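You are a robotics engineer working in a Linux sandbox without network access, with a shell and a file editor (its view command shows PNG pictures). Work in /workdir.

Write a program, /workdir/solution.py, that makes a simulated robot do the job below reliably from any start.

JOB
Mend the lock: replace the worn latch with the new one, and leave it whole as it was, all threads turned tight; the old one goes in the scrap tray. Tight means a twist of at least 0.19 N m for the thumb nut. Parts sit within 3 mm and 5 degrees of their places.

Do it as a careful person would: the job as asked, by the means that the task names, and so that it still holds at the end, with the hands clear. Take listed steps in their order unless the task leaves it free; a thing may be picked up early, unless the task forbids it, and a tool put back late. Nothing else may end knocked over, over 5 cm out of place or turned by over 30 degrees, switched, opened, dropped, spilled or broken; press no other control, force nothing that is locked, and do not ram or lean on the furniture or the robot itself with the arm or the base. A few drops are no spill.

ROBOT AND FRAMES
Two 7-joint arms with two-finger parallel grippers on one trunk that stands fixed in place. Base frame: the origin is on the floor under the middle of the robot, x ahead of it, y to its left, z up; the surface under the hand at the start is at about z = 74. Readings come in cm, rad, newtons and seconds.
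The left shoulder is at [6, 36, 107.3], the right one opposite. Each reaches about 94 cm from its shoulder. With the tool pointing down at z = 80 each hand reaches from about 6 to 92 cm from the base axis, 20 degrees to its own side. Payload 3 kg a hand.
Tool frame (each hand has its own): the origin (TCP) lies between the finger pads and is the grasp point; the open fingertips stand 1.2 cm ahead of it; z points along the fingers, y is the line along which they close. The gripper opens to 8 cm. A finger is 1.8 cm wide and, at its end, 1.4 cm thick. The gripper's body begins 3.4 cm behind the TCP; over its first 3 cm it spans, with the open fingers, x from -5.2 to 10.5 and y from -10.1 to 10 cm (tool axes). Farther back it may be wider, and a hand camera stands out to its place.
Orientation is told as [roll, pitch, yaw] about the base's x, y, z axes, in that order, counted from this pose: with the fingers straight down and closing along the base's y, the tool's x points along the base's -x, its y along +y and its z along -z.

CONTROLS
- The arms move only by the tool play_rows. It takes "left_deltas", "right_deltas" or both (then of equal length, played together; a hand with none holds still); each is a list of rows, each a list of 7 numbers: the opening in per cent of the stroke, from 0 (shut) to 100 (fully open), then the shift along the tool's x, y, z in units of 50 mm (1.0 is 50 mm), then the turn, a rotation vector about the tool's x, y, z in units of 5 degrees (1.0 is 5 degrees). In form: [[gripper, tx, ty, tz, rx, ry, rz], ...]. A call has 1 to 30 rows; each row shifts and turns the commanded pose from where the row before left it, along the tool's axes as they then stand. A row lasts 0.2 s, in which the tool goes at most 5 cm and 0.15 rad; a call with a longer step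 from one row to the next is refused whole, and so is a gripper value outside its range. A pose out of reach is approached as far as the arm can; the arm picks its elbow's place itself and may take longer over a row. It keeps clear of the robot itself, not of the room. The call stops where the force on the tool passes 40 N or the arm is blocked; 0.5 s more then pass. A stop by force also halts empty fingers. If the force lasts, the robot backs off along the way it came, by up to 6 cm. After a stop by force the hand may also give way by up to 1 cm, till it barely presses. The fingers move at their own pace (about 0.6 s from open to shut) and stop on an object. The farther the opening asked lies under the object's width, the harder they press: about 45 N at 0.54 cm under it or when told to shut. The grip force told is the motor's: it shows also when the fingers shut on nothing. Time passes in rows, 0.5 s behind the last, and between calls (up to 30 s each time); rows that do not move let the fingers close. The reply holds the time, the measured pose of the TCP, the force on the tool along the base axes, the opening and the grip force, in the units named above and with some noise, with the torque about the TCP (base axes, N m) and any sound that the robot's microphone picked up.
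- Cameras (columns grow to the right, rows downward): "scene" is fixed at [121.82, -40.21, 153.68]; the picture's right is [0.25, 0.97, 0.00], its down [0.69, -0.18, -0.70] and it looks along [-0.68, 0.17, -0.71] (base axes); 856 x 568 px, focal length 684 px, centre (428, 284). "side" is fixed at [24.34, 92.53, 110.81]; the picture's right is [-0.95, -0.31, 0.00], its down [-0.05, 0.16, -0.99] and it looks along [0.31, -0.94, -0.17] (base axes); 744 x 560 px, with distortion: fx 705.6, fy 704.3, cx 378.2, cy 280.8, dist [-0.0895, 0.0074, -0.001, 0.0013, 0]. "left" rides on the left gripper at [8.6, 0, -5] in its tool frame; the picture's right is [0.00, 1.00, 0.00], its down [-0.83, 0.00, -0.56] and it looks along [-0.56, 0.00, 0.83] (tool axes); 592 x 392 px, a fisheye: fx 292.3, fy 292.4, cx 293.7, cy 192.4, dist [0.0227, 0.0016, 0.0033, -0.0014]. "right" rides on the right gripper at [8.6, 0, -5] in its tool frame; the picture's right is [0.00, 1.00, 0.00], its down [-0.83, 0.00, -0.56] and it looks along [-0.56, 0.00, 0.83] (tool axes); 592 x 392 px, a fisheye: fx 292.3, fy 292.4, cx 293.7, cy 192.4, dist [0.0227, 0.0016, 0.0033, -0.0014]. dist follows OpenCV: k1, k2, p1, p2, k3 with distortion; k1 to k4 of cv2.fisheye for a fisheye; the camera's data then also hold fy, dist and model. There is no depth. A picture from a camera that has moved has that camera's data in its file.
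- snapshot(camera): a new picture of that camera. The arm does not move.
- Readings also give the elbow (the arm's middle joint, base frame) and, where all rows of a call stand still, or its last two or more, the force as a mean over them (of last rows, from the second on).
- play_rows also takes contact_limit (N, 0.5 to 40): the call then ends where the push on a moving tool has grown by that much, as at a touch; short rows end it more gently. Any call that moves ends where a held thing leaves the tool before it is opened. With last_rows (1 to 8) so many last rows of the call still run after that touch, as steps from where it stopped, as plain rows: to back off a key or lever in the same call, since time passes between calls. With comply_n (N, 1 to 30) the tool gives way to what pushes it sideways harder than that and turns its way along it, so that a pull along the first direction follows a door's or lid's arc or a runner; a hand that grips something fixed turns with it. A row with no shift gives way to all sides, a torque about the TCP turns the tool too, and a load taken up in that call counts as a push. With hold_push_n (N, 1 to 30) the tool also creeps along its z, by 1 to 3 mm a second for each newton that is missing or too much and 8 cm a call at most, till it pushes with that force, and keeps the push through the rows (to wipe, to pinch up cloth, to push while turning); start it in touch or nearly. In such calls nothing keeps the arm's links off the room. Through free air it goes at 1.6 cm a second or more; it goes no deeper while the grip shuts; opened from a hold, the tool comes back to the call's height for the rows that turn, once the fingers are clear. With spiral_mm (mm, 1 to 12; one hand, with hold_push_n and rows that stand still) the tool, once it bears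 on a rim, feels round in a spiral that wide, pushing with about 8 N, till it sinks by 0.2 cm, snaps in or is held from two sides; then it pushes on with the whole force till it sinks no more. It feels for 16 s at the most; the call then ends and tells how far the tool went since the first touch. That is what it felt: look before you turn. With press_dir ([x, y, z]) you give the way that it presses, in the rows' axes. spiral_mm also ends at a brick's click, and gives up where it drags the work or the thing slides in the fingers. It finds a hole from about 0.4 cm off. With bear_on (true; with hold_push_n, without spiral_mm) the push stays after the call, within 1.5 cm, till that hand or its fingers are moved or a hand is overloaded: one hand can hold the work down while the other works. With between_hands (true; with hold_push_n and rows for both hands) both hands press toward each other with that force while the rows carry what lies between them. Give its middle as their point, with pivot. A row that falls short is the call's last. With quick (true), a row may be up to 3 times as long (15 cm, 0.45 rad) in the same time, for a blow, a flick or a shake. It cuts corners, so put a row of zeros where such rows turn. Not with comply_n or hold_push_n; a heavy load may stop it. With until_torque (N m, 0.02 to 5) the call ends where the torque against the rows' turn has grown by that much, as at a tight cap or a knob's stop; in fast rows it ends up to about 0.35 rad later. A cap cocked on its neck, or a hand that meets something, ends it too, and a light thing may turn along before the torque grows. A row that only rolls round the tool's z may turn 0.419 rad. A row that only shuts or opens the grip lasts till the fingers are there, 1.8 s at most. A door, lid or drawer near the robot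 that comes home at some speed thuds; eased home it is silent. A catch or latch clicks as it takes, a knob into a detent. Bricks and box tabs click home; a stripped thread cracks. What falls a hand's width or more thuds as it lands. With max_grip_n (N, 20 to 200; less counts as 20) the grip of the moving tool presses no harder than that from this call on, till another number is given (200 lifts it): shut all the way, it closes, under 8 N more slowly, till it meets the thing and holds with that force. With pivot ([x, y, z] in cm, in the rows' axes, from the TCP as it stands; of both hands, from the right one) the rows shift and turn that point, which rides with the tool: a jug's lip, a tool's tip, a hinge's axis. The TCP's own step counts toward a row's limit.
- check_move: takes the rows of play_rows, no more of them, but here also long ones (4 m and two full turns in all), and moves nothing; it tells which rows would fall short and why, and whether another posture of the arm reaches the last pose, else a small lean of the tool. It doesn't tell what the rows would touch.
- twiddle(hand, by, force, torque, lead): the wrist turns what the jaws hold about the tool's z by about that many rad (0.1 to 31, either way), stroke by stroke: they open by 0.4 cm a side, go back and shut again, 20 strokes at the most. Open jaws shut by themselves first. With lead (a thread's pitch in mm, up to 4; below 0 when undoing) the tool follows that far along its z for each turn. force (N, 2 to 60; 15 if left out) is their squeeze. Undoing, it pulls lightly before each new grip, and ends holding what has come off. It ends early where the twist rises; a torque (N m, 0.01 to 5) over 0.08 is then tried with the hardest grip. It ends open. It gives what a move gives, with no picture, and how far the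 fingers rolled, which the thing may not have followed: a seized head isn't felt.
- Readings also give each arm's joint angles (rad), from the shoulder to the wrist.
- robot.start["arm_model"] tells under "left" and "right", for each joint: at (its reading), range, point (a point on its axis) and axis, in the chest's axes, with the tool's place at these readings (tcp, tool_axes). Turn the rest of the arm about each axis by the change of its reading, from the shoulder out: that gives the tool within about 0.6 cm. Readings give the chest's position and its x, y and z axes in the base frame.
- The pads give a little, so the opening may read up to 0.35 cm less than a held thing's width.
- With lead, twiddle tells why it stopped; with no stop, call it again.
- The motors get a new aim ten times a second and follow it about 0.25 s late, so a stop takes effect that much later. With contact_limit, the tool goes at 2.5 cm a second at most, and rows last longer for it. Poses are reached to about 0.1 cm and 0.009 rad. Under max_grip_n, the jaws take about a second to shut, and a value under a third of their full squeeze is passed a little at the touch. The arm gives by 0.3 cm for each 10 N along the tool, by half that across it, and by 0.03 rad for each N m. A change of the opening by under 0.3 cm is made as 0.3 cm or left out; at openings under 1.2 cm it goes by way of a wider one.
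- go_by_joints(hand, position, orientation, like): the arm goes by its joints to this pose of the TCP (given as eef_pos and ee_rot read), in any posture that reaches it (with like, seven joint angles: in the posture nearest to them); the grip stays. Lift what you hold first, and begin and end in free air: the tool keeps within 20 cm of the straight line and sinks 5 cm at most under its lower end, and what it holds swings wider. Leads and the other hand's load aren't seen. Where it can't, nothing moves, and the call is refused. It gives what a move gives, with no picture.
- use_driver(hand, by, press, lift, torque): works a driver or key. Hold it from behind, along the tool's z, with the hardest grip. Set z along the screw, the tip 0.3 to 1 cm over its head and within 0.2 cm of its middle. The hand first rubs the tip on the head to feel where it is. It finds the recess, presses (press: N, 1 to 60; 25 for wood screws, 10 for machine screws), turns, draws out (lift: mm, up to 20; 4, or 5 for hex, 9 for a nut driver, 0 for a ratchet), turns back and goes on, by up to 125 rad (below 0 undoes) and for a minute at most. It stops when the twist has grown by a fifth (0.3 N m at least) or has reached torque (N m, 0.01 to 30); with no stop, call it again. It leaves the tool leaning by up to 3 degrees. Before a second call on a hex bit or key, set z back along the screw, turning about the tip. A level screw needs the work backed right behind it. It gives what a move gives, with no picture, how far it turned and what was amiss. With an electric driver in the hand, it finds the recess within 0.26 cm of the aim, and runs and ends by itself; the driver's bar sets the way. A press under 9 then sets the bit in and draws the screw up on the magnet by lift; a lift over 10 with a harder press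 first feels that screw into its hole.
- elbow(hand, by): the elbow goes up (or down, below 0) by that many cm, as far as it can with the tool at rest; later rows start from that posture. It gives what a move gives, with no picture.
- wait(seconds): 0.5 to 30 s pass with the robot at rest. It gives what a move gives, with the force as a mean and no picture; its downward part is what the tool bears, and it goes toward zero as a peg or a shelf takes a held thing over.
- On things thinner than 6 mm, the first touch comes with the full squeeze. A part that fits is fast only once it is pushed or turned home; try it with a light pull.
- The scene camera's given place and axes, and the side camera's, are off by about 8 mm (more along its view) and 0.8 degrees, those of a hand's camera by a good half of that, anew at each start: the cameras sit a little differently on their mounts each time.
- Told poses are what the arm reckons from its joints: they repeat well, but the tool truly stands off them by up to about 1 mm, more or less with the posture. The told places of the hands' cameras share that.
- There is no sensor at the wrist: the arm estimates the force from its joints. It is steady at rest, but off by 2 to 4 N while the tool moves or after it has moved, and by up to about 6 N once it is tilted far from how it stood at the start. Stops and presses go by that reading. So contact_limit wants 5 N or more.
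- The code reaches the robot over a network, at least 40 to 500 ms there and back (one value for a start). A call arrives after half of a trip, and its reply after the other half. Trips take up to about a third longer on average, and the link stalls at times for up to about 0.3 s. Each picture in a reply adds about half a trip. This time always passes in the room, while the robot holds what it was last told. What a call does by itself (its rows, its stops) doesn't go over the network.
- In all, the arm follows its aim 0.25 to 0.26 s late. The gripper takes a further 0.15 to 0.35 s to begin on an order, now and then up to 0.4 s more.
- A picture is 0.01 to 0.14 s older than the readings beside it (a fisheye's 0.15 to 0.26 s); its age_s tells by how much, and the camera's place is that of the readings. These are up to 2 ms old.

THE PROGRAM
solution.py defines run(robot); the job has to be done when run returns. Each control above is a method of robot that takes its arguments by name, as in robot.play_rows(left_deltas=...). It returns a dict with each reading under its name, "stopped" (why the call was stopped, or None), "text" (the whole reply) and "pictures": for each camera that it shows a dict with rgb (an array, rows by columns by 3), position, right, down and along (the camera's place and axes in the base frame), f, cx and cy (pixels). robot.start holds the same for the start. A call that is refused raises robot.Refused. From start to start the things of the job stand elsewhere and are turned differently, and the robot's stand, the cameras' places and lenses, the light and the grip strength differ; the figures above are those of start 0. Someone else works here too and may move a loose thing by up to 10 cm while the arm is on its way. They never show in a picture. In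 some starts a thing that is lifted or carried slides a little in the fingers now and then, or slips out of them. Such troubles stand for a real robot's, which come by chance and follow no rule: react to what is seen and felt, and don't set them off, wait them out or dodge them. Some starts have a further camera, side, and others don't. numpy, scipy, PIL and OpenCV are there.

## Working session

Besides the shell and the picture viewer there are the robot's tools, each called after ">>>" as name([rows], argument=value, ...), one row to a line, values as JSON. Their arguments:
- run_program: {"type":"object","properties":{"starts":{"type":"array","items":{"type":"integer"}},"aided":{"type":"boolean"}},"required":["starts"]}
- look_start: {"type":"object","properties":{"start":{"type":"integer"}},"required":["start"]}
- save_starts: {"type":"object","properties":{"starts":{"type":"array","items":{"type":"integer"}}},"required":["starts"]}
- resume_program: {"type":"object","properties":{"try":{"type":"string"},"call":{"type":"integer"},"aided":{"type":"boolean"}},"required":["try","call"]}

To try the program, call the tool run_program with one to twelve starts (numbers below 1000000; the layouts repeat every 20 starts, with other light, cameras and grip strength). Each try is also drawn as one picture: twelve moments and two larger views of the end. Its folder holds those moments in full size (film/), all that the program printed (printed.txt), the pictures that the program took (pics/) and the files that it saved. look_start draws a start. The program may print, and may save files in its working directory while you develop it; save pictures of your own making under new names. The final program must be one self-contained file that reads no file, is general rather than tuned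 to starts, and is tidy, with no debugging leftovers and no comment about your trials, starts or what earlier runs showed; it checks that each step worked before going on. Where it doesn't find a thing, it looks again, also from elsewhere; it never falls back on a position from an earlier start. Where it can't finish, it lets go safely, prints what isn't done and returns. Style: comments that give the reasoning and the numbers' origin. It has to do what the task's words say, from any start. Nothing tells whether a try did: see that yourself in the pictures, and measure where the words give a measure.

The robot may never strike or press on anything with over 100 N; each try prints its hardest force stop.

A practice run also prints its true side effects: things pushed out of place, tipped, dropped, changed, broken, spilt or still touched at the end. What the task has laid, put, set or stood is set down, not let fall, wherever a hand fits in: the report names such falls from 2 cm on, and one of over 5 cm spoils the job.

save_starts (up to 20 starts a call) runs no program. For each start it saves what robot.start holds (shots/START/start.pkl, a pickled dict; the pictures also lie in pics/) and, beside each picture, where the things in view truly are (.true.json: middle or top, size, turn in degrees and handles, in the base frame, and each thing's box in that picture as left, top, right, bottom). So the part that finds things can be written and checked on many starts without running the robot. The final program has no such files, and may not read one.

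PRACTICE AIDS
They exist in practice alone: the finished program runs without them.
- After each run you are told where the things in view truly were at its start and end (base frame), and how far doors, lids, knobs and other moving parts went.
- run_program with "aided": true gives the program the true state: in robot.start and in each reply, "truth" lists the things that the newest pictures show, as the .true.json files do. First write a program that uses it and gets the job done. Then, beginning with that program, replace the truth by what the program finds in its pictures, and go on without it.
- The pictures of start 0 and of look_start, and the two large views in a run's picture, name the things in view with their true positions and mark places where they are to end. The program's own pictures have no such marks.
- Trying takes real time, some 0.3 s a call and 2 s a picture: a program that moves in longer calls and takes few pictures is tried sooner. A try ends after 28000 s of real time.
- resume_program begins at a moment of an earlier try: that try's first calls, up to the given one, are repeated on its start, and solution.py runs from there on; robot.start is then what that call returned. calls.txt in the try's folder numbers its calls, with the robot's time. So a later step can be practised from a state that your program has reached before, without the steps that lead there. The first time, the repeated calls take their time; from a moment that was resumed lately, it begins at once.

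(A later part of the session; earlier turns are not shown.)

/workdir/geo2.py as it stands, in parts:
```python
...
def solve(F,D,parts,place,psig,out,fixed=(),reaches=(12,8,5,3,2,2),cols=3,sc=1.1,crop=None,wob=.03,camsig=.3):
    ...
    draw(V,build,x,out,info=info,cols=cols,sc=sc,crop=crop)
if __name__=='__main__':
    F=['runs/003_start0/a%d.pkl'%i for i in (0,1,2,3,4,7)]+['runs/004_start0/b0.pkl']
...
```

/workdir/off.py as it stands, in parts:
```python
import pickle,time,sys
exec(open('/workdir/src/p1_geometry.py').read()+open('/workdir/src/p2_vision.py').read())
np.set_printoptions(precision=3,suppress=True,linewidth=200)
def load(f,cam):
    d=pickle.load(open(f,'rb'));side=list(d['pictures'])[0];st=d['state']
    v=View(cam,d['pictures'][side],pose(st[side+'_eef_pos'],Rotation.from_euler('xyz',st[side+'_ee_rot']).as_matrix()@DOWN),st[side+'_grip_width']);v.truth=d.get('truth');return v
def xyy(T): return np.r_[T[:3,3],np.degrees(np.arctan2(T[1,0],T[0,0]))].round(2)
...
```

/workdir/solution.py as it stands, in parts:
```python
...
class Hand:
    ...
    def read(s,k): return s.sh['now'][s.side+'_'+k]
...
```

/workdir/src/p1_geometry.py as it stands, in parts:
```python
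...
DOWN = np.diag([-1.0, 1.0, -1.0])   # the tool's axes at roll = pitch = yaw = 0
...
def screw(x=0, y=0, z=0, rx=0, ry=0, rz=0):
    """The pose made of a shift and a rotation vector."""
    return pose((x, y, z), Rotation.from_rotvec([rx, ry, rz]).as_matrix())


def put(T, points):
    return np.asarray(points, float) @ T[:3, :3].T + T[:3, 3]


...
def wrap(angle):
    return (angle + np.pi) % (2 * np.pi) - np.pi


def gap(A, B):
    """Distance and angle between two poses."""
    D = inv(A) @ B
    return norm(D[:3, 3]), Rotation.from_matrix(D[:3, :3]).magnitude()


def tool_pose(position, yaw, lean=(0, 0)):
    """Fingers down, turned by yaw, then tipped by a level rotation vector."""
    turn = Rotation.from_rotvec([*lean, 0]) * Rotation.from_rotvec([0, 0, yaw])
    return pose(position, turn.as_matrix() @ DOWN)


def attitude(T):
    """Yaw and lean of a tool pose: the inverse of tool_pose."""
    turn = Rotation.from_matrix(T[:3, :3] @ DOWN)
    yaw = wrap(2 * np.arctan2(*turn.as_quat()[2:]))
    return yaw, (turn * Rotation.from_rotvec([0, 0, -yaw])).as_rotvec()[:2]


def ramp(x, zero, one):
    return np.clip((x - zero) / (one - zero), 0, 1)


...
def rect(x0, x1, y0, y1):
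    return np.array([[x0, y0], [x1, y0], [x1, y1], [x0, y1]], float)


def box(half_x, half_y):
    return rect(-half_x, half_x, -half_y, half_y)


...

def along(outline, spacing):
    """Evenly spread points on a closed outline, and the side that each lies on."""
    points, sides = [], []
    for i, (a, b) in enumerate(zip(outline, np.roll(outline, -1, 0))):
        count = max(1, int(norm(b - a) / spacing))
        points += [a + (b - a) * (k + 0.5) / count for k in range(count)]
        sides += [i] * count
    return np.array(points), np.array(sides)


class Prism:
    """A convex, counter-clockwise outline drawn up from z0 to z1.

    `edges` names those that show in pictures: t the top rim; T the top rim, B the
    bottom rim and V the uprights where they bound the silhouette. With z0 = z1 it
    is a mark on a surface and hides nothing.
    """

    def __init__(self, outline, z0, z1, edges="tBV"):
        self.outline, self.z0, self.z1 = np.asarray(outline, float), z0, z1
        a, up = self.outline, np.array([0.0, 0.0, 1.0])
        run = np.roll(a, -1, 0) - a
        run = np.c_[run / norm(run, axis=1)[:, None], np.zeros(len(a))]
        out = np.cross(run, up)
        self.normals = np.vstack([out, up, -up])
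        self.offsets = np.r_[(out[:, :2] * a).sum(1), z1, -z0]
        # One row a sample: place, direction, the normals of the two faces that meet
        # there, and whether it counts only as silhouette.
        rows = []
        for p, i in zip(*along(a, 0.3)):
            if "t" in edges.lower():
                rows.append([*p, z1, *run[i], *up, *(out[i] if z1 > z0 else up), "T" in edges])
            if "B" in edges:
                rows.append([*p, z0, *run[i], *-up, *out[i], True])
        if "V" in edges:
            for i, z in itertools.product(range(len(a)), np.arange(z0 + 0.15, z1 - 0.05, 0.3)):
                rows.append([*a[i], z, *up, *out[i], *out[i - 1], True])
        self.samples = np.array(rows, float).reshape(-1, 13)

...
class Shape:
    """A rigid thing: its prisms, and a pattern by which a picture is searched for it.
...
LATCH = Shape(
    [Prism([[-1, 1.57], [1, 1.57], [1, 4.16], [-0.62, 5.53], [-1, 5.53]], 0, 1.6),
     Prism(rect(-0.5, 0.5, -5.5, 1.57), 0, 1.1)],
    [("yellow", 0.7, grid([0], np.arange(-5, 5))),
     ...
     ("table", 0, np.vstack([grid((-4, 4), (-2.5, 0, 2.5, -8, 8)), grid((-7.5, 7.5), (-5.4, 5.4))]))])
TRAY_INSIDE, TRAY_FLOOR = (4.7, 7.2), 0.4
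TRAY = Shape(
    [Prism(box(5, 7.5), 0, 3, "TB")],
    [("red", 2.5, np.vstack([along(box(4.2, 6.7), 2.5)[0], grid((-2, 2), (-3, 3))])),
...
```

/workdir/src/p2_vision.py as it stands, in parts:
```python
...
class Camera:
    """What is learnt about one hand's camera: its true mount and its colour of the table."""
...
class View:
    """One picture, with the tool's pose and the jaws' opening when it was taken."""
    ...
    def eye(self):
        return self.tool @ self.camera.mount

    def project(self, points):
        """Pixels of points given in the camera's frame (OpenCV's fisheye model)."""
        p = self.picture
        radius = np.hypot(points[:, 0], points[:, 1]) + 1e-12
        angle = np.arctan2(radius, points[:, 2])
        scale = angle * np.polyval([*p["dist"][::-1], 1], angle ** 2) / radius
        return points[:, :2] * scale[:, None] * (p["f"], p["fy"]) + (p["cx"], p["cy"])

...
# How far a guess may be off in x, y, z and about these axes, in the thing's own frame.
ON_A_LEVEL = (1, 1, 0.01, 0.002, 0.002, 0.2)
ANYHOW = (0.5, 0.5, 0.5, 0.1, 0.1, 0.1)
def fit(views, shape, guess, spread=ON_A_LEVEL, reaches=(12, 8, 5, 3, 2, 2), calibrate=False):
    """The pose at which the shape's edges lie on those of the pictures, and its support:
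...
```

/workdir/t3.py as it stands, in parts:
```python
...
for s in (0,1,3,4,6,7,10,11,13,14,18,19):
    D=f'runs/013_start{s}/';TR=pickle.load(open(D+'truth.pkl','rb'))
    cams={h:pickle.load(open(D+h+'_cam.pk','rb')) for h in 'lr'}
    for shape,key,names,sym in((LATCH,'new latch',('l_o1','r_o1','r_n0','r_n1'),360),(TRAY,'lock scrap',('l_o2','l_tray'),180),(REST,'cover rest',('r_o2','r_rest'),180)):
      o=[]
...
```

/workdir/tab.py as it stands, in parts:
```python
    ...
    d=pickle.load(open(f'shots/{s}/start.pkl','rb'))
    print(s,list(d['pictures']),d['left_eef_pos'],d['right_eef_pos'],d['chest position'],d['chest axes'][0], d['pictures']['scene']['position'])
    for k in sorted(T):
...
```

View /workdir/v/a.png

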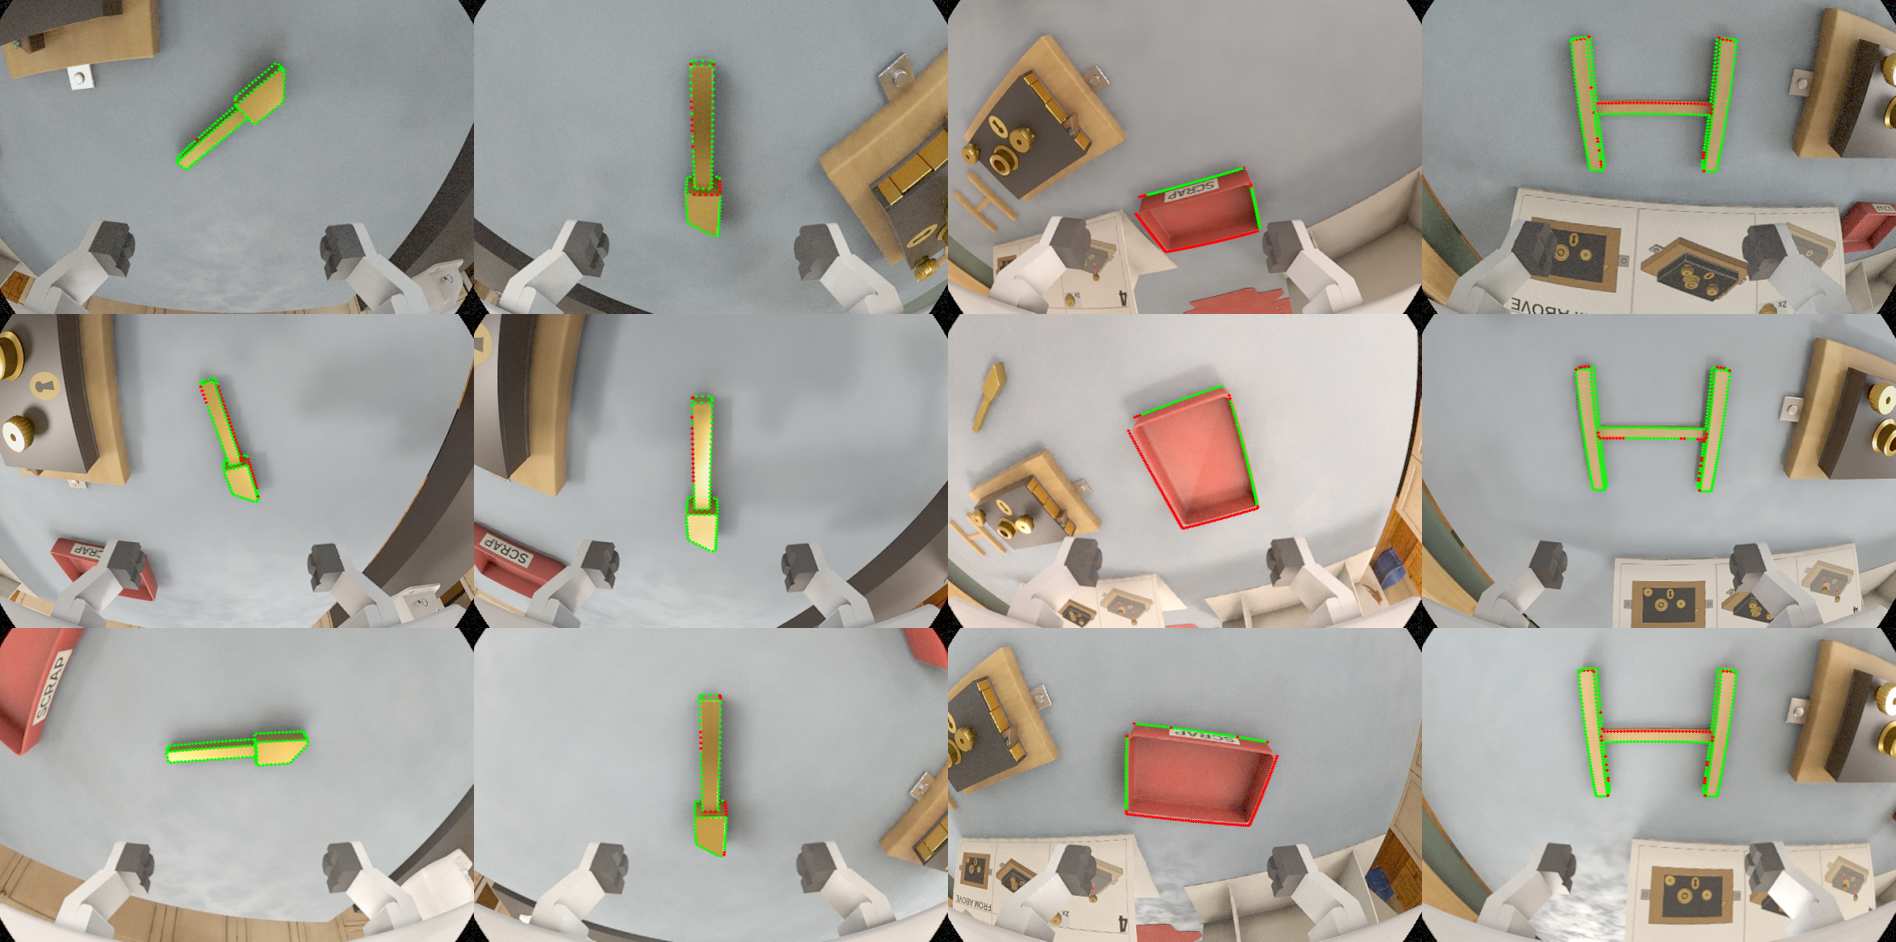

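```bash
cd /workdir && cat > dims.py <<'EOF'
from off import *
from scipy.optimize import least_squares
def refine(make,D,cases,spread,rounds=4,reaches=(8,5,3,2)):
    """cases: list of ([views],pose). Linearised joint fit of dims and poses."""
    names=list(D);d=np.array([D[k] for k in names],float);G=lambda d:type('g',(),dict(zip(names,d)))
    cases=[[v,T] for v,T in cases]
    for rd in range(rounds):
        reach=(8,4,2.5,2,2,2)[rd];S=make(G(d));H=np.eye(len(d))*4.;g=np.zeros(len(d));sup=[]
        dS=[]
        for k in range(len(d)):
            for e in(1e-4,-1e-4):
                S2=make(G(d+e*np.eye(len(d))[k]))
                if len(S2.samples)==len(S.samples):break
            dS.append((S2.samples[:,:3]-S.samples[:,:3])/e)
        key={tuple(p):i for i,p in enumerate(S.samples[:,:3])}
        for c in cases:
            T,s=fit(c[0],S,c[1],spread,reaches=(reach,) if rd else reaches[:1]);sup.append(s)
            views,M,Ts,ok,x=fit.last;A=[];B=[];R=[]
            for v,(P,E,N),C in zip(views,M,Ts):
                f=lambda Q:((v.project(put(C,Q))-E)*N).sum(1);r=f(P);idx=[key[tuple(p)] for p in P]
                A.append(np.stack([(f(P+1e-4*q[idx])-r)/1e-4 for q in dS],1));B.append(np.stack([(f(put(screw(*e),P))-r)/1e-4 for e in 1e-4*np.eye(6)],1));R.append(r)
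            A,B,r=np.vstack(A),np.vstack(B),np.concatenate(R);w=1/(1+(r/max(.6,reach/2))**2)/4
            K=inv(B.T@(B*w[:,None])+np.diag(np.array(spread,float)**-2));AB=A.T@(B*w[:,None])
            H+=A.T@(A*w[:,None])-AB@K@AB.T;g+=A.T@(w*r)-AB@K@(B.T@(w*r)+x[:6]/np.array(spread)**2)
            c[1]=c[1]@screw(x[0],x[1],0,0,0,x[5])
        d-=np.linalg.solve(H,g);print('%.2f'%np.mean(sup),dict(zip(names,d.round(3).tolist())))
def tpose(t,z=74):
    c=t.get('centre') or t['top'];return screw(c[0],c[1],z,rz=np.radians(t['yaw']+90))
if __name__=='__main__':
  L=[];TY=[];RS=[]
  for s in (0,1,3,4,6,7,10,11,13,14,18,19):
    D=f'runs/013_start{s}/';TR=pickle.load(open(D+'truth.pkl','rb'))
    cams={h:pickle.load(open(D+h+'_cam.pk','rb')) for h in 'lr'}
    for out,key,names in((L,'new latch',('r_n0','r_n1')),(TY,'lock scrap',('l_o2','l_tray')),(RS,'cover rest',('r_o2','r_rest'))):
        for n in names:
            v=load(D+n+'.pkl',cams[n[0]]);out.append(([v],tpose({q['name']:q for q in v.truth}.get(key,TR[key]))))
  sp=(.3,.3,.04,.003,.003,.05)
  refine(lambda g:Shape([Prism([[-g.hw,g.sh],[g.hw,g.sh],[g.hw,g.bev],[-g.hw+g.tw,5.5],[-g.hw,5.5]],0,g.hh),Prism(rect(-g.sw,g.sw,g.tail,g.sh),g.s0,g.s1)]),dict(hw=1,sh=1.57,bev=4.16,tw=.38,hh=1.6,sw=.5,tail=-5.5,s0=0.001,s1=1.1),L,sp)
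  refine(lambda g:Shape([Prism(box(g.bx,g.by),0,.4,'B'),Prism(box(g.tx,g.ty),g.h-.3,g.h,'T')]),dict(bx=4.8,by=7.3,tx=5,ty=7.5,h=3),TY,sp,rounds=5)
  refine(lambda g:Shape([Prism(rect(-g.l,g.l,g.i,g.o),0,g.h),Prism(rect(-g.l,g.l,-g.o,-g.i),0,g.h),Prism(box(g.w,g.i),0,g.b,'TB')]),dict(l=5.95,i=4.8,o=6,h=1.15,w=.35,b=.7),RS,sp)
EOF
python3 dims.py
```

```text
0.81 {'hw': 0.976, 'sh': 1.543, 'bev': 4.109, 'tw': 0.379, 'hh': 1.623, 'sw': 0.48, 'tail': -5.508, 's0': 0.186, 's1': 1.115}
0.84 {'hw': 0.976, 'sh': 1.53, 'bev': 4.111, 'tw': 0.381, 'hh': 1.625, 'sw': 0.483, 'tail': -5.501, 's0': 0.005, 's1': 1.111}
0.89 {'hw': 0.977, 'sh': 1.528, 'bev': 4.111, 'tw': 0.383, 'hh': 1.626, 'sw': 0.486, 'tail': -5.497, 's0': -0.019, 's1': 1.112}
0.89 {'hw': 0.979, 'sh': 1.527, 'bev': 4.11, 'tw': 0.385, 'hh': 1.626, 'sw': 0.489, 'tail': -5.497, 's0': -0.022, 's1': 1.114}
0.66 {'bx': 4.657, 'by': 7.308, 'tx': 4.845, 'ty': 7.328, 'h': 3.052}
0.86 {'bx': 4.691, 'by': 7.379, 'tx': 4.865, 'ty': 7.346, 'h': 3.002}
0.87 {'bx': 4.693, 'by': 7.378, 'tx': 4.865, 'ty': 7.343, 'h': 3.019}
0.87 {'bx': 4.706, 'by': 7.389, 'tx': 4.871, 'ty': 7.352, 'h': 3.001}
0.88 {'bx': 4.72, 'by': 7.396, 'tx': 4.875, 'ty': 7.359, 'h': 2.986}Traceback (most recent call last):
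  File "/workdir/dims.py", line 40, in <module>
    refine(lambda g:Shape([Prism(rect(-g.l,g.l,g.i,g.o),0,g.h),Prism(rect(-g.l,g.l,-g.o,-g.i),0,g.h),Prism(box(g.w,g.i),0,g.b,'TB')]),dict(l=5.95,i=4.8,o=6,h=1.15,w=.35,b=.7),RS,sp)
    ~~~~~~^^^^^^^^^^^^^^^^^^^^^^^^^^^^^^^^^^^^^^^^^^^^^^^^^^^^^^^^^^^^^^^^^^^^^^^^^^^^^^^^^^^^^^^^^^^^^^^^^^^^^^^^^^^^^^^^^^^^^^^^^^^^^^^^^^^^^^^^^^^^^^^^^^^^^^^^^^^^^^^^^^^^^^^^^^^
  File "/workdir/dims.py", line 14, in refine
    dS.append((S2.samples[:,:3]-S.samples[:,:3])/e)
               ~~~~~~~~~~~~~~~~^~~~~~~~~~~~~~~~
ValueError: operands could not be broadcast together with shapes (508,3) (512,3) 
```

```bash
cd /workdir && python3 - <<'EOF'
s=open('src/p1_geometry.py').read()
s=s.replace("""    [Prism([[-1, 1.57], [1, 1.57], [1, 4.16], [-0.62, 5.53], [-1, 5.53]], 0, 1.6),
     Prism(rect(-0.5, 0.5, -5.5, 1.57), 0, 1.1)],""","""    [Prism([[-0.98, 1.53], [0.98, 1.53], [0.98, 4.11], [-0.6, 5.5], [-0.98, 5.5]], 0, 1.62),
     Prism(rect(-0.49, 0.49, -5.5, 1.53), 0, 1.11)],""")
s=s.replace("TRAY_INSIDE, TRAY_FLOOR = (4.7, 7.2), 0.4","TRAY_INSIDE, TRAY_FLOOR = (4.5, 7.0), 0.4")
s=s.replace("[Prism(box(5, 7.5), 0, 3, \"TB\")]","[Prism(box(4.75, 7.36), 0, 0.4, \"B\"), Prism(box(4.87, 7.36), 2.7, 3.0, \"T\")]")
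s=s.replace("""        count = max(1, int(norm(b - a) / spacing))""","""        count = max(least, int(norm(b - a) / spacing))""").replace("def along(outline, spacing):","def along(outline, spacing, least=1):")
s=s.replace("""        for p, i in zip(*along(a, 0.3)):""","""        for p, i in zip(*along(a, 0.3, least=6 if len(a) < 8 else 1)):   # short ends count too""")
open('src/p1_geometry.py','w').write(s)
s=open('src/p2_vision.py').read()
s=s.replace("ON_A_LEVEL = (1, 1, 0.01, 0.002, 0.002, 0.2)","ON_A_LEVEL = (1, 1, 0.04, 0.003, 0.003, 0.2)")
open('src/p2_vision.py','w').write(s)
EOF
cat > src/p3_hand.py <<'EOF'


# ---------------------------------------------------------------------------
# Moving a hand
# ---------------------------------------------------------------------------

class Trouble(Exception):
    """An attempt went wrong; the step may be tried again."""


class Stuck(Exception):
    """The job cannot go on."""


STROKE = 8.0             # the jaws' full opening
FINGERTIP = 1.26         # from the TCP to the finger ends
TOUCH = 6                # N: clear of the 2 to 4 N by which the force reading wanders
WRIST = (-3.55, 1.9)     # the last joint's range, less a margin
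ARM_SPAN = 70.3          # shoulder to wrist: 71.9 cm by the arm model, less a margin
WRIST_OFFSET = (8.8, 20.7)   # the wrist lies this far inward of the tool's axis and behind the TCP


class Hand:
    """One arm and its gripper. `latest` is the newest reply, shared by both hands."""

    def __init__(self, robot, side, latest):
        self.robot, self.side, self.latest = robot, side, latest
        self.camera = Camera()
        self.sign = 1 if side == "right" else -1
        self.shoulder = np.add(latest["chest position"], latest["arm_model"][side]["point"][0])
        self.opening = STROKE
        self.holds = None

    @property
    def pose(self):
        turn = Rotation.from_euler("xyz", self.latest[self.side + "_ee_rot"])
        return pose(self.latest[self.side + "_eef_pos"], turn.as_matrix() @ DOWN)

    @property
    def width(self):
        return self.latest[self.side + "_grip_width"]

    # -- what the arm can reach --

    def bearing(self, position):
        return np.arctan2(position[1] - self.shoulder[1], position[0] - self.shoulder[0])

    def wrist(self, T):
        """The last joint's angle at a pose: the tool's yaw counted from the arm's plane."""
        middle = np.mean(WRIST)
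        return middle + wrap(self.sign * (self.bearing(T[:3, 3]) - attitude(T)[0]) - middle)

    def at_wrist(self, position, angle):
        """The upright tool pose at which the last joint has this angle."""
        return tool_pose(position, self.bearing(position) - self.sign * angle)

    def span(self, T):
        """How far the wrist is from the shoulder at a pose."""
        axis, b = T[:3, 2], self.bearing(T[:3, 3])
        outward = np.array([np.cos(b), np.sin(b), 0])
        outward -= axis * (outward @ axis)
        wrist = T[:3, 3] - WRIST_OFFSET[0] * outward / norm(outward) - WRIST_OFFSET[1] * axis
        return norm(wrist - self.shoulder)

    def strain(self, T):
        """0 for an easy pose, 1 near a limit, infinite beyond one."""
        angle, span = self.wrist(T), self.span(T)
        if span > ARM_SPAN or not WRIST[0] < angle < WRIST[1]:
            return np.inf
        return max(ramp(min(angle - WRIST[0], WRIST[1] - angle), 0.6, 0), ramp(span, ARM_SPAN - 3, ARM_SPAN))

    def leaned(self, T, most):
        """The pose tipped outward about the TCP, as little as brings it within reach."""
        b = self.bearing(T[:3, 3])
        for angle in np.arange(0, most + 1e-6, 0.03):
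            tipped = pose(T[:3, 3], (screw(rx=angle * np.sin(b), ry=-angle * np.cos(b)) @ T)[:3, :3])
            if self.span(tipped) <= ARM_SPAN:
                break
        return tipped

    def drawn_in(self, T):
        """The pose, shifted toward the shoulder until it is within reach."""
        b = self.bearing(T[:3, 3])
        while self.span(T) > ARM_SPAN - 1:
            T = screw(-np.cos(b), -np.sin(b)) @ T
        return T

    # -- motion --

    def path(self, start, end, step):
        """Poses from start to end. Yaw is unwound, so that the wrist stays in its range."""
        a, b = (np.r_[T[:3, 3], self.bearing(T[:3, 3]) - self.sign * self.wrist(T), attitude(T)[1]]
                for T in (start, end))
        count = int(max(norm((b - a)[:3]) / step, norm((b - a)[3:]) / 0.14)) + 1
        return [tool_pose(c[:3], c[3], c[4:]) for c in np.linspace(a, b, count + 1)]

    def row(self, shift=(0, 0, 0), turn=(0, 0, 0)):
        """A row in play_rows' units, from a shift in cm and a turn in rad."""
        return [100 * self.opening / STROKE, *(float(x) / 5 for x in shift),
                *(float(x) / 5 for x in np.degrees(turn))]

    def rows_through(self, targets, step):
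        rows = []
        for start, end in zip([self.pose, *targets], targets):
            path = self.path(start, end, step)
            steps = [inv(A) @ B for A, B in zip(path, path[1:])]
            rows += [self.row(D[:3, 3], Rotation.from_matrix(D[:3, :3]).as_rotvec()) for D in steps]
        return rows

    def rows_rolling(self, angle, per_row, shift=(0, 0, 0)):
        """Rows that roll about the tool's z while it shifts along its present axes."""
        count = int(np.ceil(abs(angle) / per_row))
        return [self.row(put(screw(rz=-angle * k / count), shift) / count, (0, 0, angle / count))
                for k in range(count)]

    def play(self, rows, **options):
        """Plays rows; tells why they were stopped, or None."""
        for first in range(0, len(rows), 30):
            self.latest.update(self.robot.play_rows(**{self.side + "_deltas": rows[first:first + 30]}, **options))
            dbg_play(self, rows[first:first + 30], options)  #DBG
            if self.holds and self.width < 0.3:
                thing, self.holds = self.holds, None
                thing.pose = self.pose @ thing.grip
                thing.fell = True
                raise Trouble(f"the {thing.name} slipped out of the fingers")
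            if self.latest["stopped"]:
                return self.latest["stopped"]
        return None

    def move(self, *targets, step=4.5, pause=0):
        """Goes through free air."""
        stopped = self.play(self.rows_through(targets, step) + [self.row()] * pause)
        if stopped or gap(self.pose, targets[-1])[0] > 1:
            raise Trouble(f"the {self.side} hand did not get where it was sent ({stopped})")

    def settle(self, target, step=2.0):
        """A move ends about 1 mm off; repeating what is missing brings that to 0.3 mm."""
        for _ in range(4):
            self.move(target, step=step)
            shift, turn = gap(self.pose, target)
            if shift < 0.03 and turn < 0.005:
                break

    def feel(self, target, limit=TOUCH):
        """Creeps to the target until a touch; tells how far short of it the tool stays.

        At 1 cm/s the stop's delay of 0.25 s adds less than 10 N. A stop counts only
        when a second try gets no farther, since the force reading is noisy.
        """
        short = np.inf
        for _ in range(5):
            stopped = self.play(self.rows_through([target], 0.2), contact_limit=limit)
            before, short = short, gap(self.pose, target)[0]
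            if not stopped or short < 0.1 or before - short < 0.1:
                break
        return short

    def jaws(self, opening):
        self.opening = opening
        self.play([self.row()])

    def look(self, *targets, step=4.5):
        """A picture, after a pause: a fisheye's is up to 0.26 s older than the readings."""
        self.move(*(targets or [self.pose]), step=step, pause=2)
        reply = self.robot.snapshot(camera=self.side)
        dbg_look(self, reply)  #DBG
        return View(self.camera, reply["pictures"][self.side], self.pose, self.width)
EOF
cat > src/dbg.py <<'EOF'
import pickle as _pk, time as _tm, traceback as _tb
_LOG=[];_LOOKS=[];_T={'t':0}
def dbg(*a):
    with open('log.txt','a') as f: f.write('%6.1f '%_T['t']+' '.join(str(np.round(x,3).tolist()) if isinstance(x,(np.ndarray,np.floating,float)) else str(x) for x in a)+'\n')
def dp(T):
    if T is None: return 'None'
    tilt=np.degrees(np.arccos(min(1,T[2,2])));return '(%.2f %.2f %.2f y%.1f t%.1f)'%(*T[:3,3],np.degrees(np.arctan2(T[1,0],T[0,0])),tilt)
def dbg_play(h,rows,options):
    L=h.latest;_T['t']=L['time_s'];s=h.side;_T['n']=_T.get('n',0)+1
    snd=[l for l in L['text'].split('\n') if not l.startswith(('left','right','chest','time','stopped'))]
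    dbg('  #%d'%_T['n'],s[0],len(rows),options or '',L[s+'_eef_pos'],L[s+'_ee_rot'],'F',L.get(s+'_force'),'tz',L[s+'_ft_torque'][2],'w',L[s+'_grip_width'],L[s+'_gripper_force'],'j',L[s+'_joint angles'][2],L[s+'_joint angles'][6],('STOP '+L['stopped'][:110]) if L['stopped'] else '',' '.join(snd)[:150])
def dbg_look(h,reply):
    _T['n']=_T.get('n',0)+1
    p=reply['pictures'][h.side];k=len(_LOOKS);_LOOKS.append(1)
    _pk.dump(dict(side=h.side,tool=h.pose,width=h.width,mount=h.camera.mount,table=h.camera.table_colour,truth=reply.get('truth'),pic={**p,'rgb':cv2.imencode('.png',p['rgb'])[1]}),open('look%03d.pk'%k,'wb'))
    dbg('  #%d'%_T['n'],'LOOK',k,*['%s%s y%s t%s'%(t['name'][:5],t['centre'],t['yaw']+90,t.get('tilt')) for t in reply.get('truth') or [] if 'centre' in t and t['name']!='leaflet'])
EOF
cat > build.py <<'EOF'
import sys,re
final=len(sys.argv)>1 and sys.argv[1]=='final'
P=['p0_doc','p1_geometry','p2_vision','p3_hand','p4_job']
s=''.join(open(f'/workdir/src/{p}.py').read() for p in P)
if final: s=''.join(l for l in s.splitlines(True) if not l.rstrip().endswith('#DBG'))
else: s+='\n'+open('/workdir/src/dbg.py').read()+(open(sys.argv[1]).read() if len(sys.argv)>1 else '')
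compile(s,'solution.py','exec');open('/workdir/solution.py','w').write(s);print(len(s.splitlines()),'lines')
EOF
echo '"""Mends a rim lock."""
' > src/p0_doc.py; df -h /workdir | tail -1; sed -n 1,5p runs/013_start0/calls.txt | cut -c1-200; ls runs/013_start0/pics | head -12; python3 -c "import pyflakes" 
```

```text
/dev/vda        252G  2.0G   80G   3% /
1 0.1 s check_move
2 1.6 s play_rows
3 3.3 s play_rows
4 3.4 s snapshot
5 5.7 s play_rows
000_left.json
000_left.png
000_right.json
000_right.png
000_scene.json
000_scene.png
000_side.json
000_side.png
004_left.json
004_left.png
007_left.json
007_left.pngTraceback (most recent call last):
  File "<string>", line 1, in <module>
    import pyflakes
ModuleNotFoundError: No module named 'pyflakes'
```

```bash
cd /workdir && ls && cat build.py && cat src/p0_doc.py && cat src/p1_geometry.py
```

```text
base.py
build.py
cam.py
dims.py
eng.py
geo1.py
geo2.py
geo3.py
mont.py
off.py
pics
runs
shots
solution.py
src
start0
t1.py
t2.py
t3.py
tab.py
v
import sys,re
final=len(sys.argv)>1 and sys.argv[1]=='final'
P=['p0_doc','p1_geometry','p2_vision','p3_hand','p4_job']
s=''.join(open(f'/workdir/src/{p}.py').read() for p in P)
if final: s=''.join(l for l in s.splitlines(True) if not l.rstrip().endswith('#DBG'))
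else: s+='\n'+open('/workdir/src/dbg.py').read()+(open(sys.argv[1]).read() if len(sys.argv)>1 else '')
compile(s,'solution.py','exec');open('/workdir/solution.py','w').write(s);print(len(s.splitlines()),'lines')
"""Mends a rim lock."""

import itertools

import cv2
import numpy as np
from numpy.linalg import inv, norm
from scipy.ndimage import gaussian_filter1d, map_coordinates
from scipy.spatial.transform import Rotation

# ---------------------------------------------------------------------------
# Poses: 4x4 matrices, in cm and rad
# ---------------------------------------------------------------------------

TABLE = 74.0                        # height of the table top, as told
DOWN = np.diag([-1.0, 1.0, -1.0])   # the tool's axes at roll = pitch = yaw = 0


def pose(position=(0, 0, 0), axes=np.eye(3)):
    T = np.eye(4)
    T[:3, :3], T[:3, 3] = axes, position
    return T


def screw(x=0, y=0, z=0, rx=0, ry=0, rz=0):
    """The pose made of a shift and a rotation vector."""
    return pose((x, y, z), Rotation.from_rotvec([rx, ry, rz]).as_matrix())


def put(T, points):
    return np.asarray(points, float) @ T[:3, :3].T + T[:3, 3]


def raised(T, height):
    return screw(z=height) @ T


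def wrap(angle):
    return (angle + np.pi) % (2 * np.pi) - np.pi


def gap(A, B):
    """Distance and angle between two poses."""
    D = inv(A) @ B
    return norm(D[:3, 3]), Rotation.from_matrix(D[:3, :3]).magnitude()


def tool_pose(position, yaw, lean=(0, 0)):
    """Fingers down, turned by yaw, then tipped by a level rotation vector."""
    turn = Rotation.from_rotvec([*lean, 0]) * Rotation.from_rotvec([0, 0, yaw])
    return pose(position, turn.as_matrix() @ DOWN)


def attitude(T):
    """Yaw and lean of a tool pose: the inverse of tool_pose."""
    turn = Rotation.from_matrix(T[:3, :3] @ DOWN)
    yaw = wrap(2 * np.arctan2(*turn.as_quat()[2:]))
    return yaw, (turn * Rotation.from_rotvec([0, 0, -yaw])).as_rotvec()[:2]


def ramp(x, zero, one):
    return np.clip((x - zero) / (one - zero), 0, 1)


# ---------------------------------------------------------------------------
# Shapes
# ---------------------------------------------------------------------------

def rect(x0, x1, y0, y1):
    return np.array([[x0, y0], [x1, y0], [x1, y1], [x0, y1]], float)


def box(half_x, half_y):
    return rect(-half_x, half_x, -half_y, half_y)


def oval(centre, a, b=None, corners=24):
    t = np.arange(corners) * 2 * np.pi / corners
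    return np.c_[a * np.cos(t), (b or a) * np.sin(t)] + centre


def grid(xs, ys):
    return np.array(list(itertools.product(xs, ys)), float)


def along(outline, spacing, least=1):
    """Evenly spread points on a closed outline, and the side that each lies on."""
    points, sides = [], []
    for i, (a, b) in enumerate(zip(outline, np.roll(outline, -1, 0))):
        count = max(least, int(norm(b - a) / spacing))
        points += [a + (b - a) * (k + 0.5) / count for k in range(count)]
        sides += [i] * count
    return np.array(points), np.array(sides)


class Prism:
    """A convex, counter-clockwise outline drawn up from z0 to z1.

    `edges` names those that show in pictures: t the top rim; T the top rim, B the
    bottom rim and V the uprights where they bound the silhouette. With z0 = z1 it
    is a mark on a surface and hides nothing.
    """

    def __init__(self, outline, z0, z1, edges="tBV"):
        self.outline, self.z0, self.z1 = np.asarray(outline, float), z0, z1
        a, up = self.outline, np.array([0.0, 0.0, 1.0])
        run = np.roll(a, -1, 0) - a
        run = np.c_[run / norm(run, axis=1)[:, None], np.zeros(len(a))]
        out = np.cross(run, up)
        self.normals = np.vstack([out, up, -up])
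        self.offsets = np.r_[(out[:, :2] * a).sum(1), z1, -z0]
        # One row a sample: place, direction, the normals of the two faces that meet
        # there, and whether it counts only as silhouette.
        rows = []
        for p, i in zip(*along(a, 0.3, least=6 if len(a) < 8 else 1)):   # short ends count too
            if "t" in edges.lower():
                rows.append([*p, z1, *run[i], *up, *(out[i] if z1 > z0 else up), "T" in edges])
            if "B" in edges:
                rows.append([*p, z0, *run[i], *-up, *out[i], True])
        if "V" in edges:
            for i, z in itertools.product(range(len(a)), np.arange(z0 + 0.15, z1 - 0.05, 0.3)):
                rows.append([*a[i], z, *up, *out[i], *out[i - 1], True])
        self.samples = np.array(rows, float).reshape(-1, 13)

    def hides(self, eye, points):
        """Which sight lines from the eye to the points pass through the body."""
        if self.z1 == self.z0:
            return np.zeros(len(points), bool)
        rays = points - eye
        slope = rays @ self.normals.T
        with np.errstate(divide="ignore", invalid="ignore"):
            cut = (self.offsets - self.normals @ eye) / slope
        enter = np.where(slope < 0, cut, 0).max(1)
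        leave = np.where(slope > 0, cut, 1).min(1)
        return (leave - enter) * norm(rays, axis=1) > 0.03


class Shape:
    """A rigid thing: its prisms, and a pattern by which a picture is searched for it.

    The pattern lists (colour, height, points): places that should have that colour.
    `stances` are the ways in which it can lie on a level surface.
    """

    def __init__(self, prisms, pattern=(), stances=(np.eye(4),)):
        self.prisms, self.pattern, self.stances = prisms, pattern, stances
        self.samples = np.vstack([p.samples for p in prisms])
        self.corners = np.array([[*xy, z] for p in prisms for xy in p.outline
                                 for z in (p.z0, p.z1)])

    def edges_seen_from(self, eye):
        S = self.samples
        first, second = (((eye - S[:, :3]) * S[:, k:k + 3]).sum(1) > 0 for k in (6, 9))
        S = S[np.where(S[:, 12] > 0, first != second, first | second)]
        for prism in self.prisms:
            S = S[~prism.hides(eye, S[:, :3])]
        return S[:, :3], S[:, 3:6]


# The sizes below are the parts' own, measured in close pictures. The lock's frame lies
# on the table under the middle of its case, with y toward the latch's head.
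CASE = box(5.17, 7.47)
CASE_TOP, COVER_TOP = 4.0, 4.3
STUDS = ((-0.4, 3.37), (-3.8, -6.02))
STUD_TOP = 5.5
BOSS, KEYHOLE = (-0.09, -2.24), (-3.3, 0.37)
LATCH_SEAT = screw(2.2, 3.2, 2.2)
NUT_HEIGHT, PITCH = 1.8, 0.1


def cover_fittings(z):
    """The keyhole plate and the knob's boss on a cover whose top lies at z."""
    return [Prism(oval(KEYHOLE, 1.52, 1.03), z, z, "t"),
            Prism(oval(BOSS, 1.81), z, z + 0.1, "t"),
            Prism(oval(BOSS, 1.3), z, z + 1.7, ""),
            Prism(oval(BOSS, 1.48), z + 1.35, z + 1.55, "T"),
            Prism(oval(BOSS, 0.86), z + 1.7, z + 1.7, "t")]


def nut_prisms(centre, z):
    """A thumb nut that stands at z: hub, knurled rim, top face and its hole."""
    top = z + NUT_HEIGHT
    return [Prism(oval(centre, 0.77), z, z + 0.68, "BV"),
            Prism(oval(centre, 1.26), z + 0.68, top - 0.05, "BV"),
            Prism(oval(centre, 1.22), top - 0.05, top, "t"),
            Prism(oval(centre, 0.31, corners=10), top, top, "t")]


BLOCK = Prism(box(7.0, 10.5), 0, 1.7, "TBV")
PLAIN_COVER = np.array([[3, -5], [3.5, 0], [3.5, 5], [1.5, -6], [0, 6.5], [-3.8, 5.5], [-3.8, -2.7]])
WHOLE_LOCK = Shape(
    [BLOCK, Prism(CASE, 1.7, COVER_TOP, "TBV"), *cover_fittings(COVER_TOP),
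     *nut_prisms(STUDS[0], COVER_TOP), *nut_prisms(STUDS[1], COVER_TOP)],
    [("yellow", 1.7, along(box(6.3, 9.5), 4)[0]),
     ("pale", COVER_TOP, PLAIN_COVER),
     ("yellow", 5.0, np.array([*STUDS, BOSS, KEYHOLE])),
     ("table", 0, along(box(9.5, 14), 6)[0])])
OPEN_LOCK = Shape(
    [BLOCK, Prism(CASE, 1.7, CASE_TOP, "TBV"),
     *(Prism(oval(stud, 0.3, corners=8), CASE_TOP, STUD_TOP, "") for stud in STUDS)])
COVER = Shape(
    [Prism(CASE, 0, 0.3, "TB"), *cover_fittings(0.3),
     *(Prism(oval(stud, 0.35, corners=10), 0.3, 0.3, "t") for stud in STUDS)],
    [("pale", 0.3, np.vstack([PLAIN_COVER, along(box(4.6, 6.9), 4)[0]])),
     ("yellow", 0.3, grid((-1, 0, 1), (-0.7, 0.7)) + KEYHOLE),
     ("yellow", 1.0, oval(BOSS, 1.25, corners=6))])
NUT = Shape(
    nut_prisms((0, 0), 0),
    [("yellow", 1.0, oval((0, 0), 0.8, corners=8)),
     ("not yellow", 1.0, oval((0, 0), 2.3, corners=12))])
# A latch lies along y with its bevelled head toward +y; head and stem share a flat underside.
LATCH = Shape(
    [Prism([[-0.98, 1.53], [0.98, 1.53], [0.98, 4.11], [-0.6, 5.5], [-0.98, 5.5]], 0, 1.62),
     Prism(rect(-0.49, 0.49, -5.5, 1.53), 0, 1.11)],
    [("yellow", 0.7, grid([0], np.arange(-5, 5))),
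     ("yellow", 0.7, grid((-0.7, 0.7), (2, 3, 4))),
     ("not yellow", 0.7, np.vstack([grid((-1.6, 1.6), (-5, -3, -1)), grid((-2.4, 2.4), (2, 4))])),
     ("not yellow", 0.7, grid((-0.5, 0.5), (-6.7, 6.7)))])
REST_TOP = 1.15
REST = Shape(
    [Prism(rect(-5.95, 5.95, 4.8, 6), 0, REST_TOP), Prism(rect(-5.95, 5.95, -6, -4.8), 0, REST_TOP),
     Prism(box(0.35, 4.8), 0, 0.7, "TB")],
    [("yellow", 0.7, grid((-5.3, -3, 0, 3, 5.3), (-5.4, 5.4))),
     ("yellow", 0.4, grid([0], (-3, 0, 3))),
     ("table", 0, np.vstack([grid((-4, 4), (-2.5, 0, 2.5, -8, 8)), grid((-7.5, 7.5), (-5.4, 5.4))]))])
TRAY_INSIDE, TRAY_FLOOR = (4.5, 7.0), 0.4
TRAY = Shape(
    [Prism(box(4.75, 7.36), 0, 0.4, "B"), Prism(box(4.87, 7.36), 2.7, 3.0, "T")],
    [("red", 2.5, np.vstack([along(box(4.2, 6.7), 2.5)[0], grid((-2, 2), (-3, 3))])),
     ("not red", 2.5, along(box(6.3, 8.8), 2.5)[0])])
```

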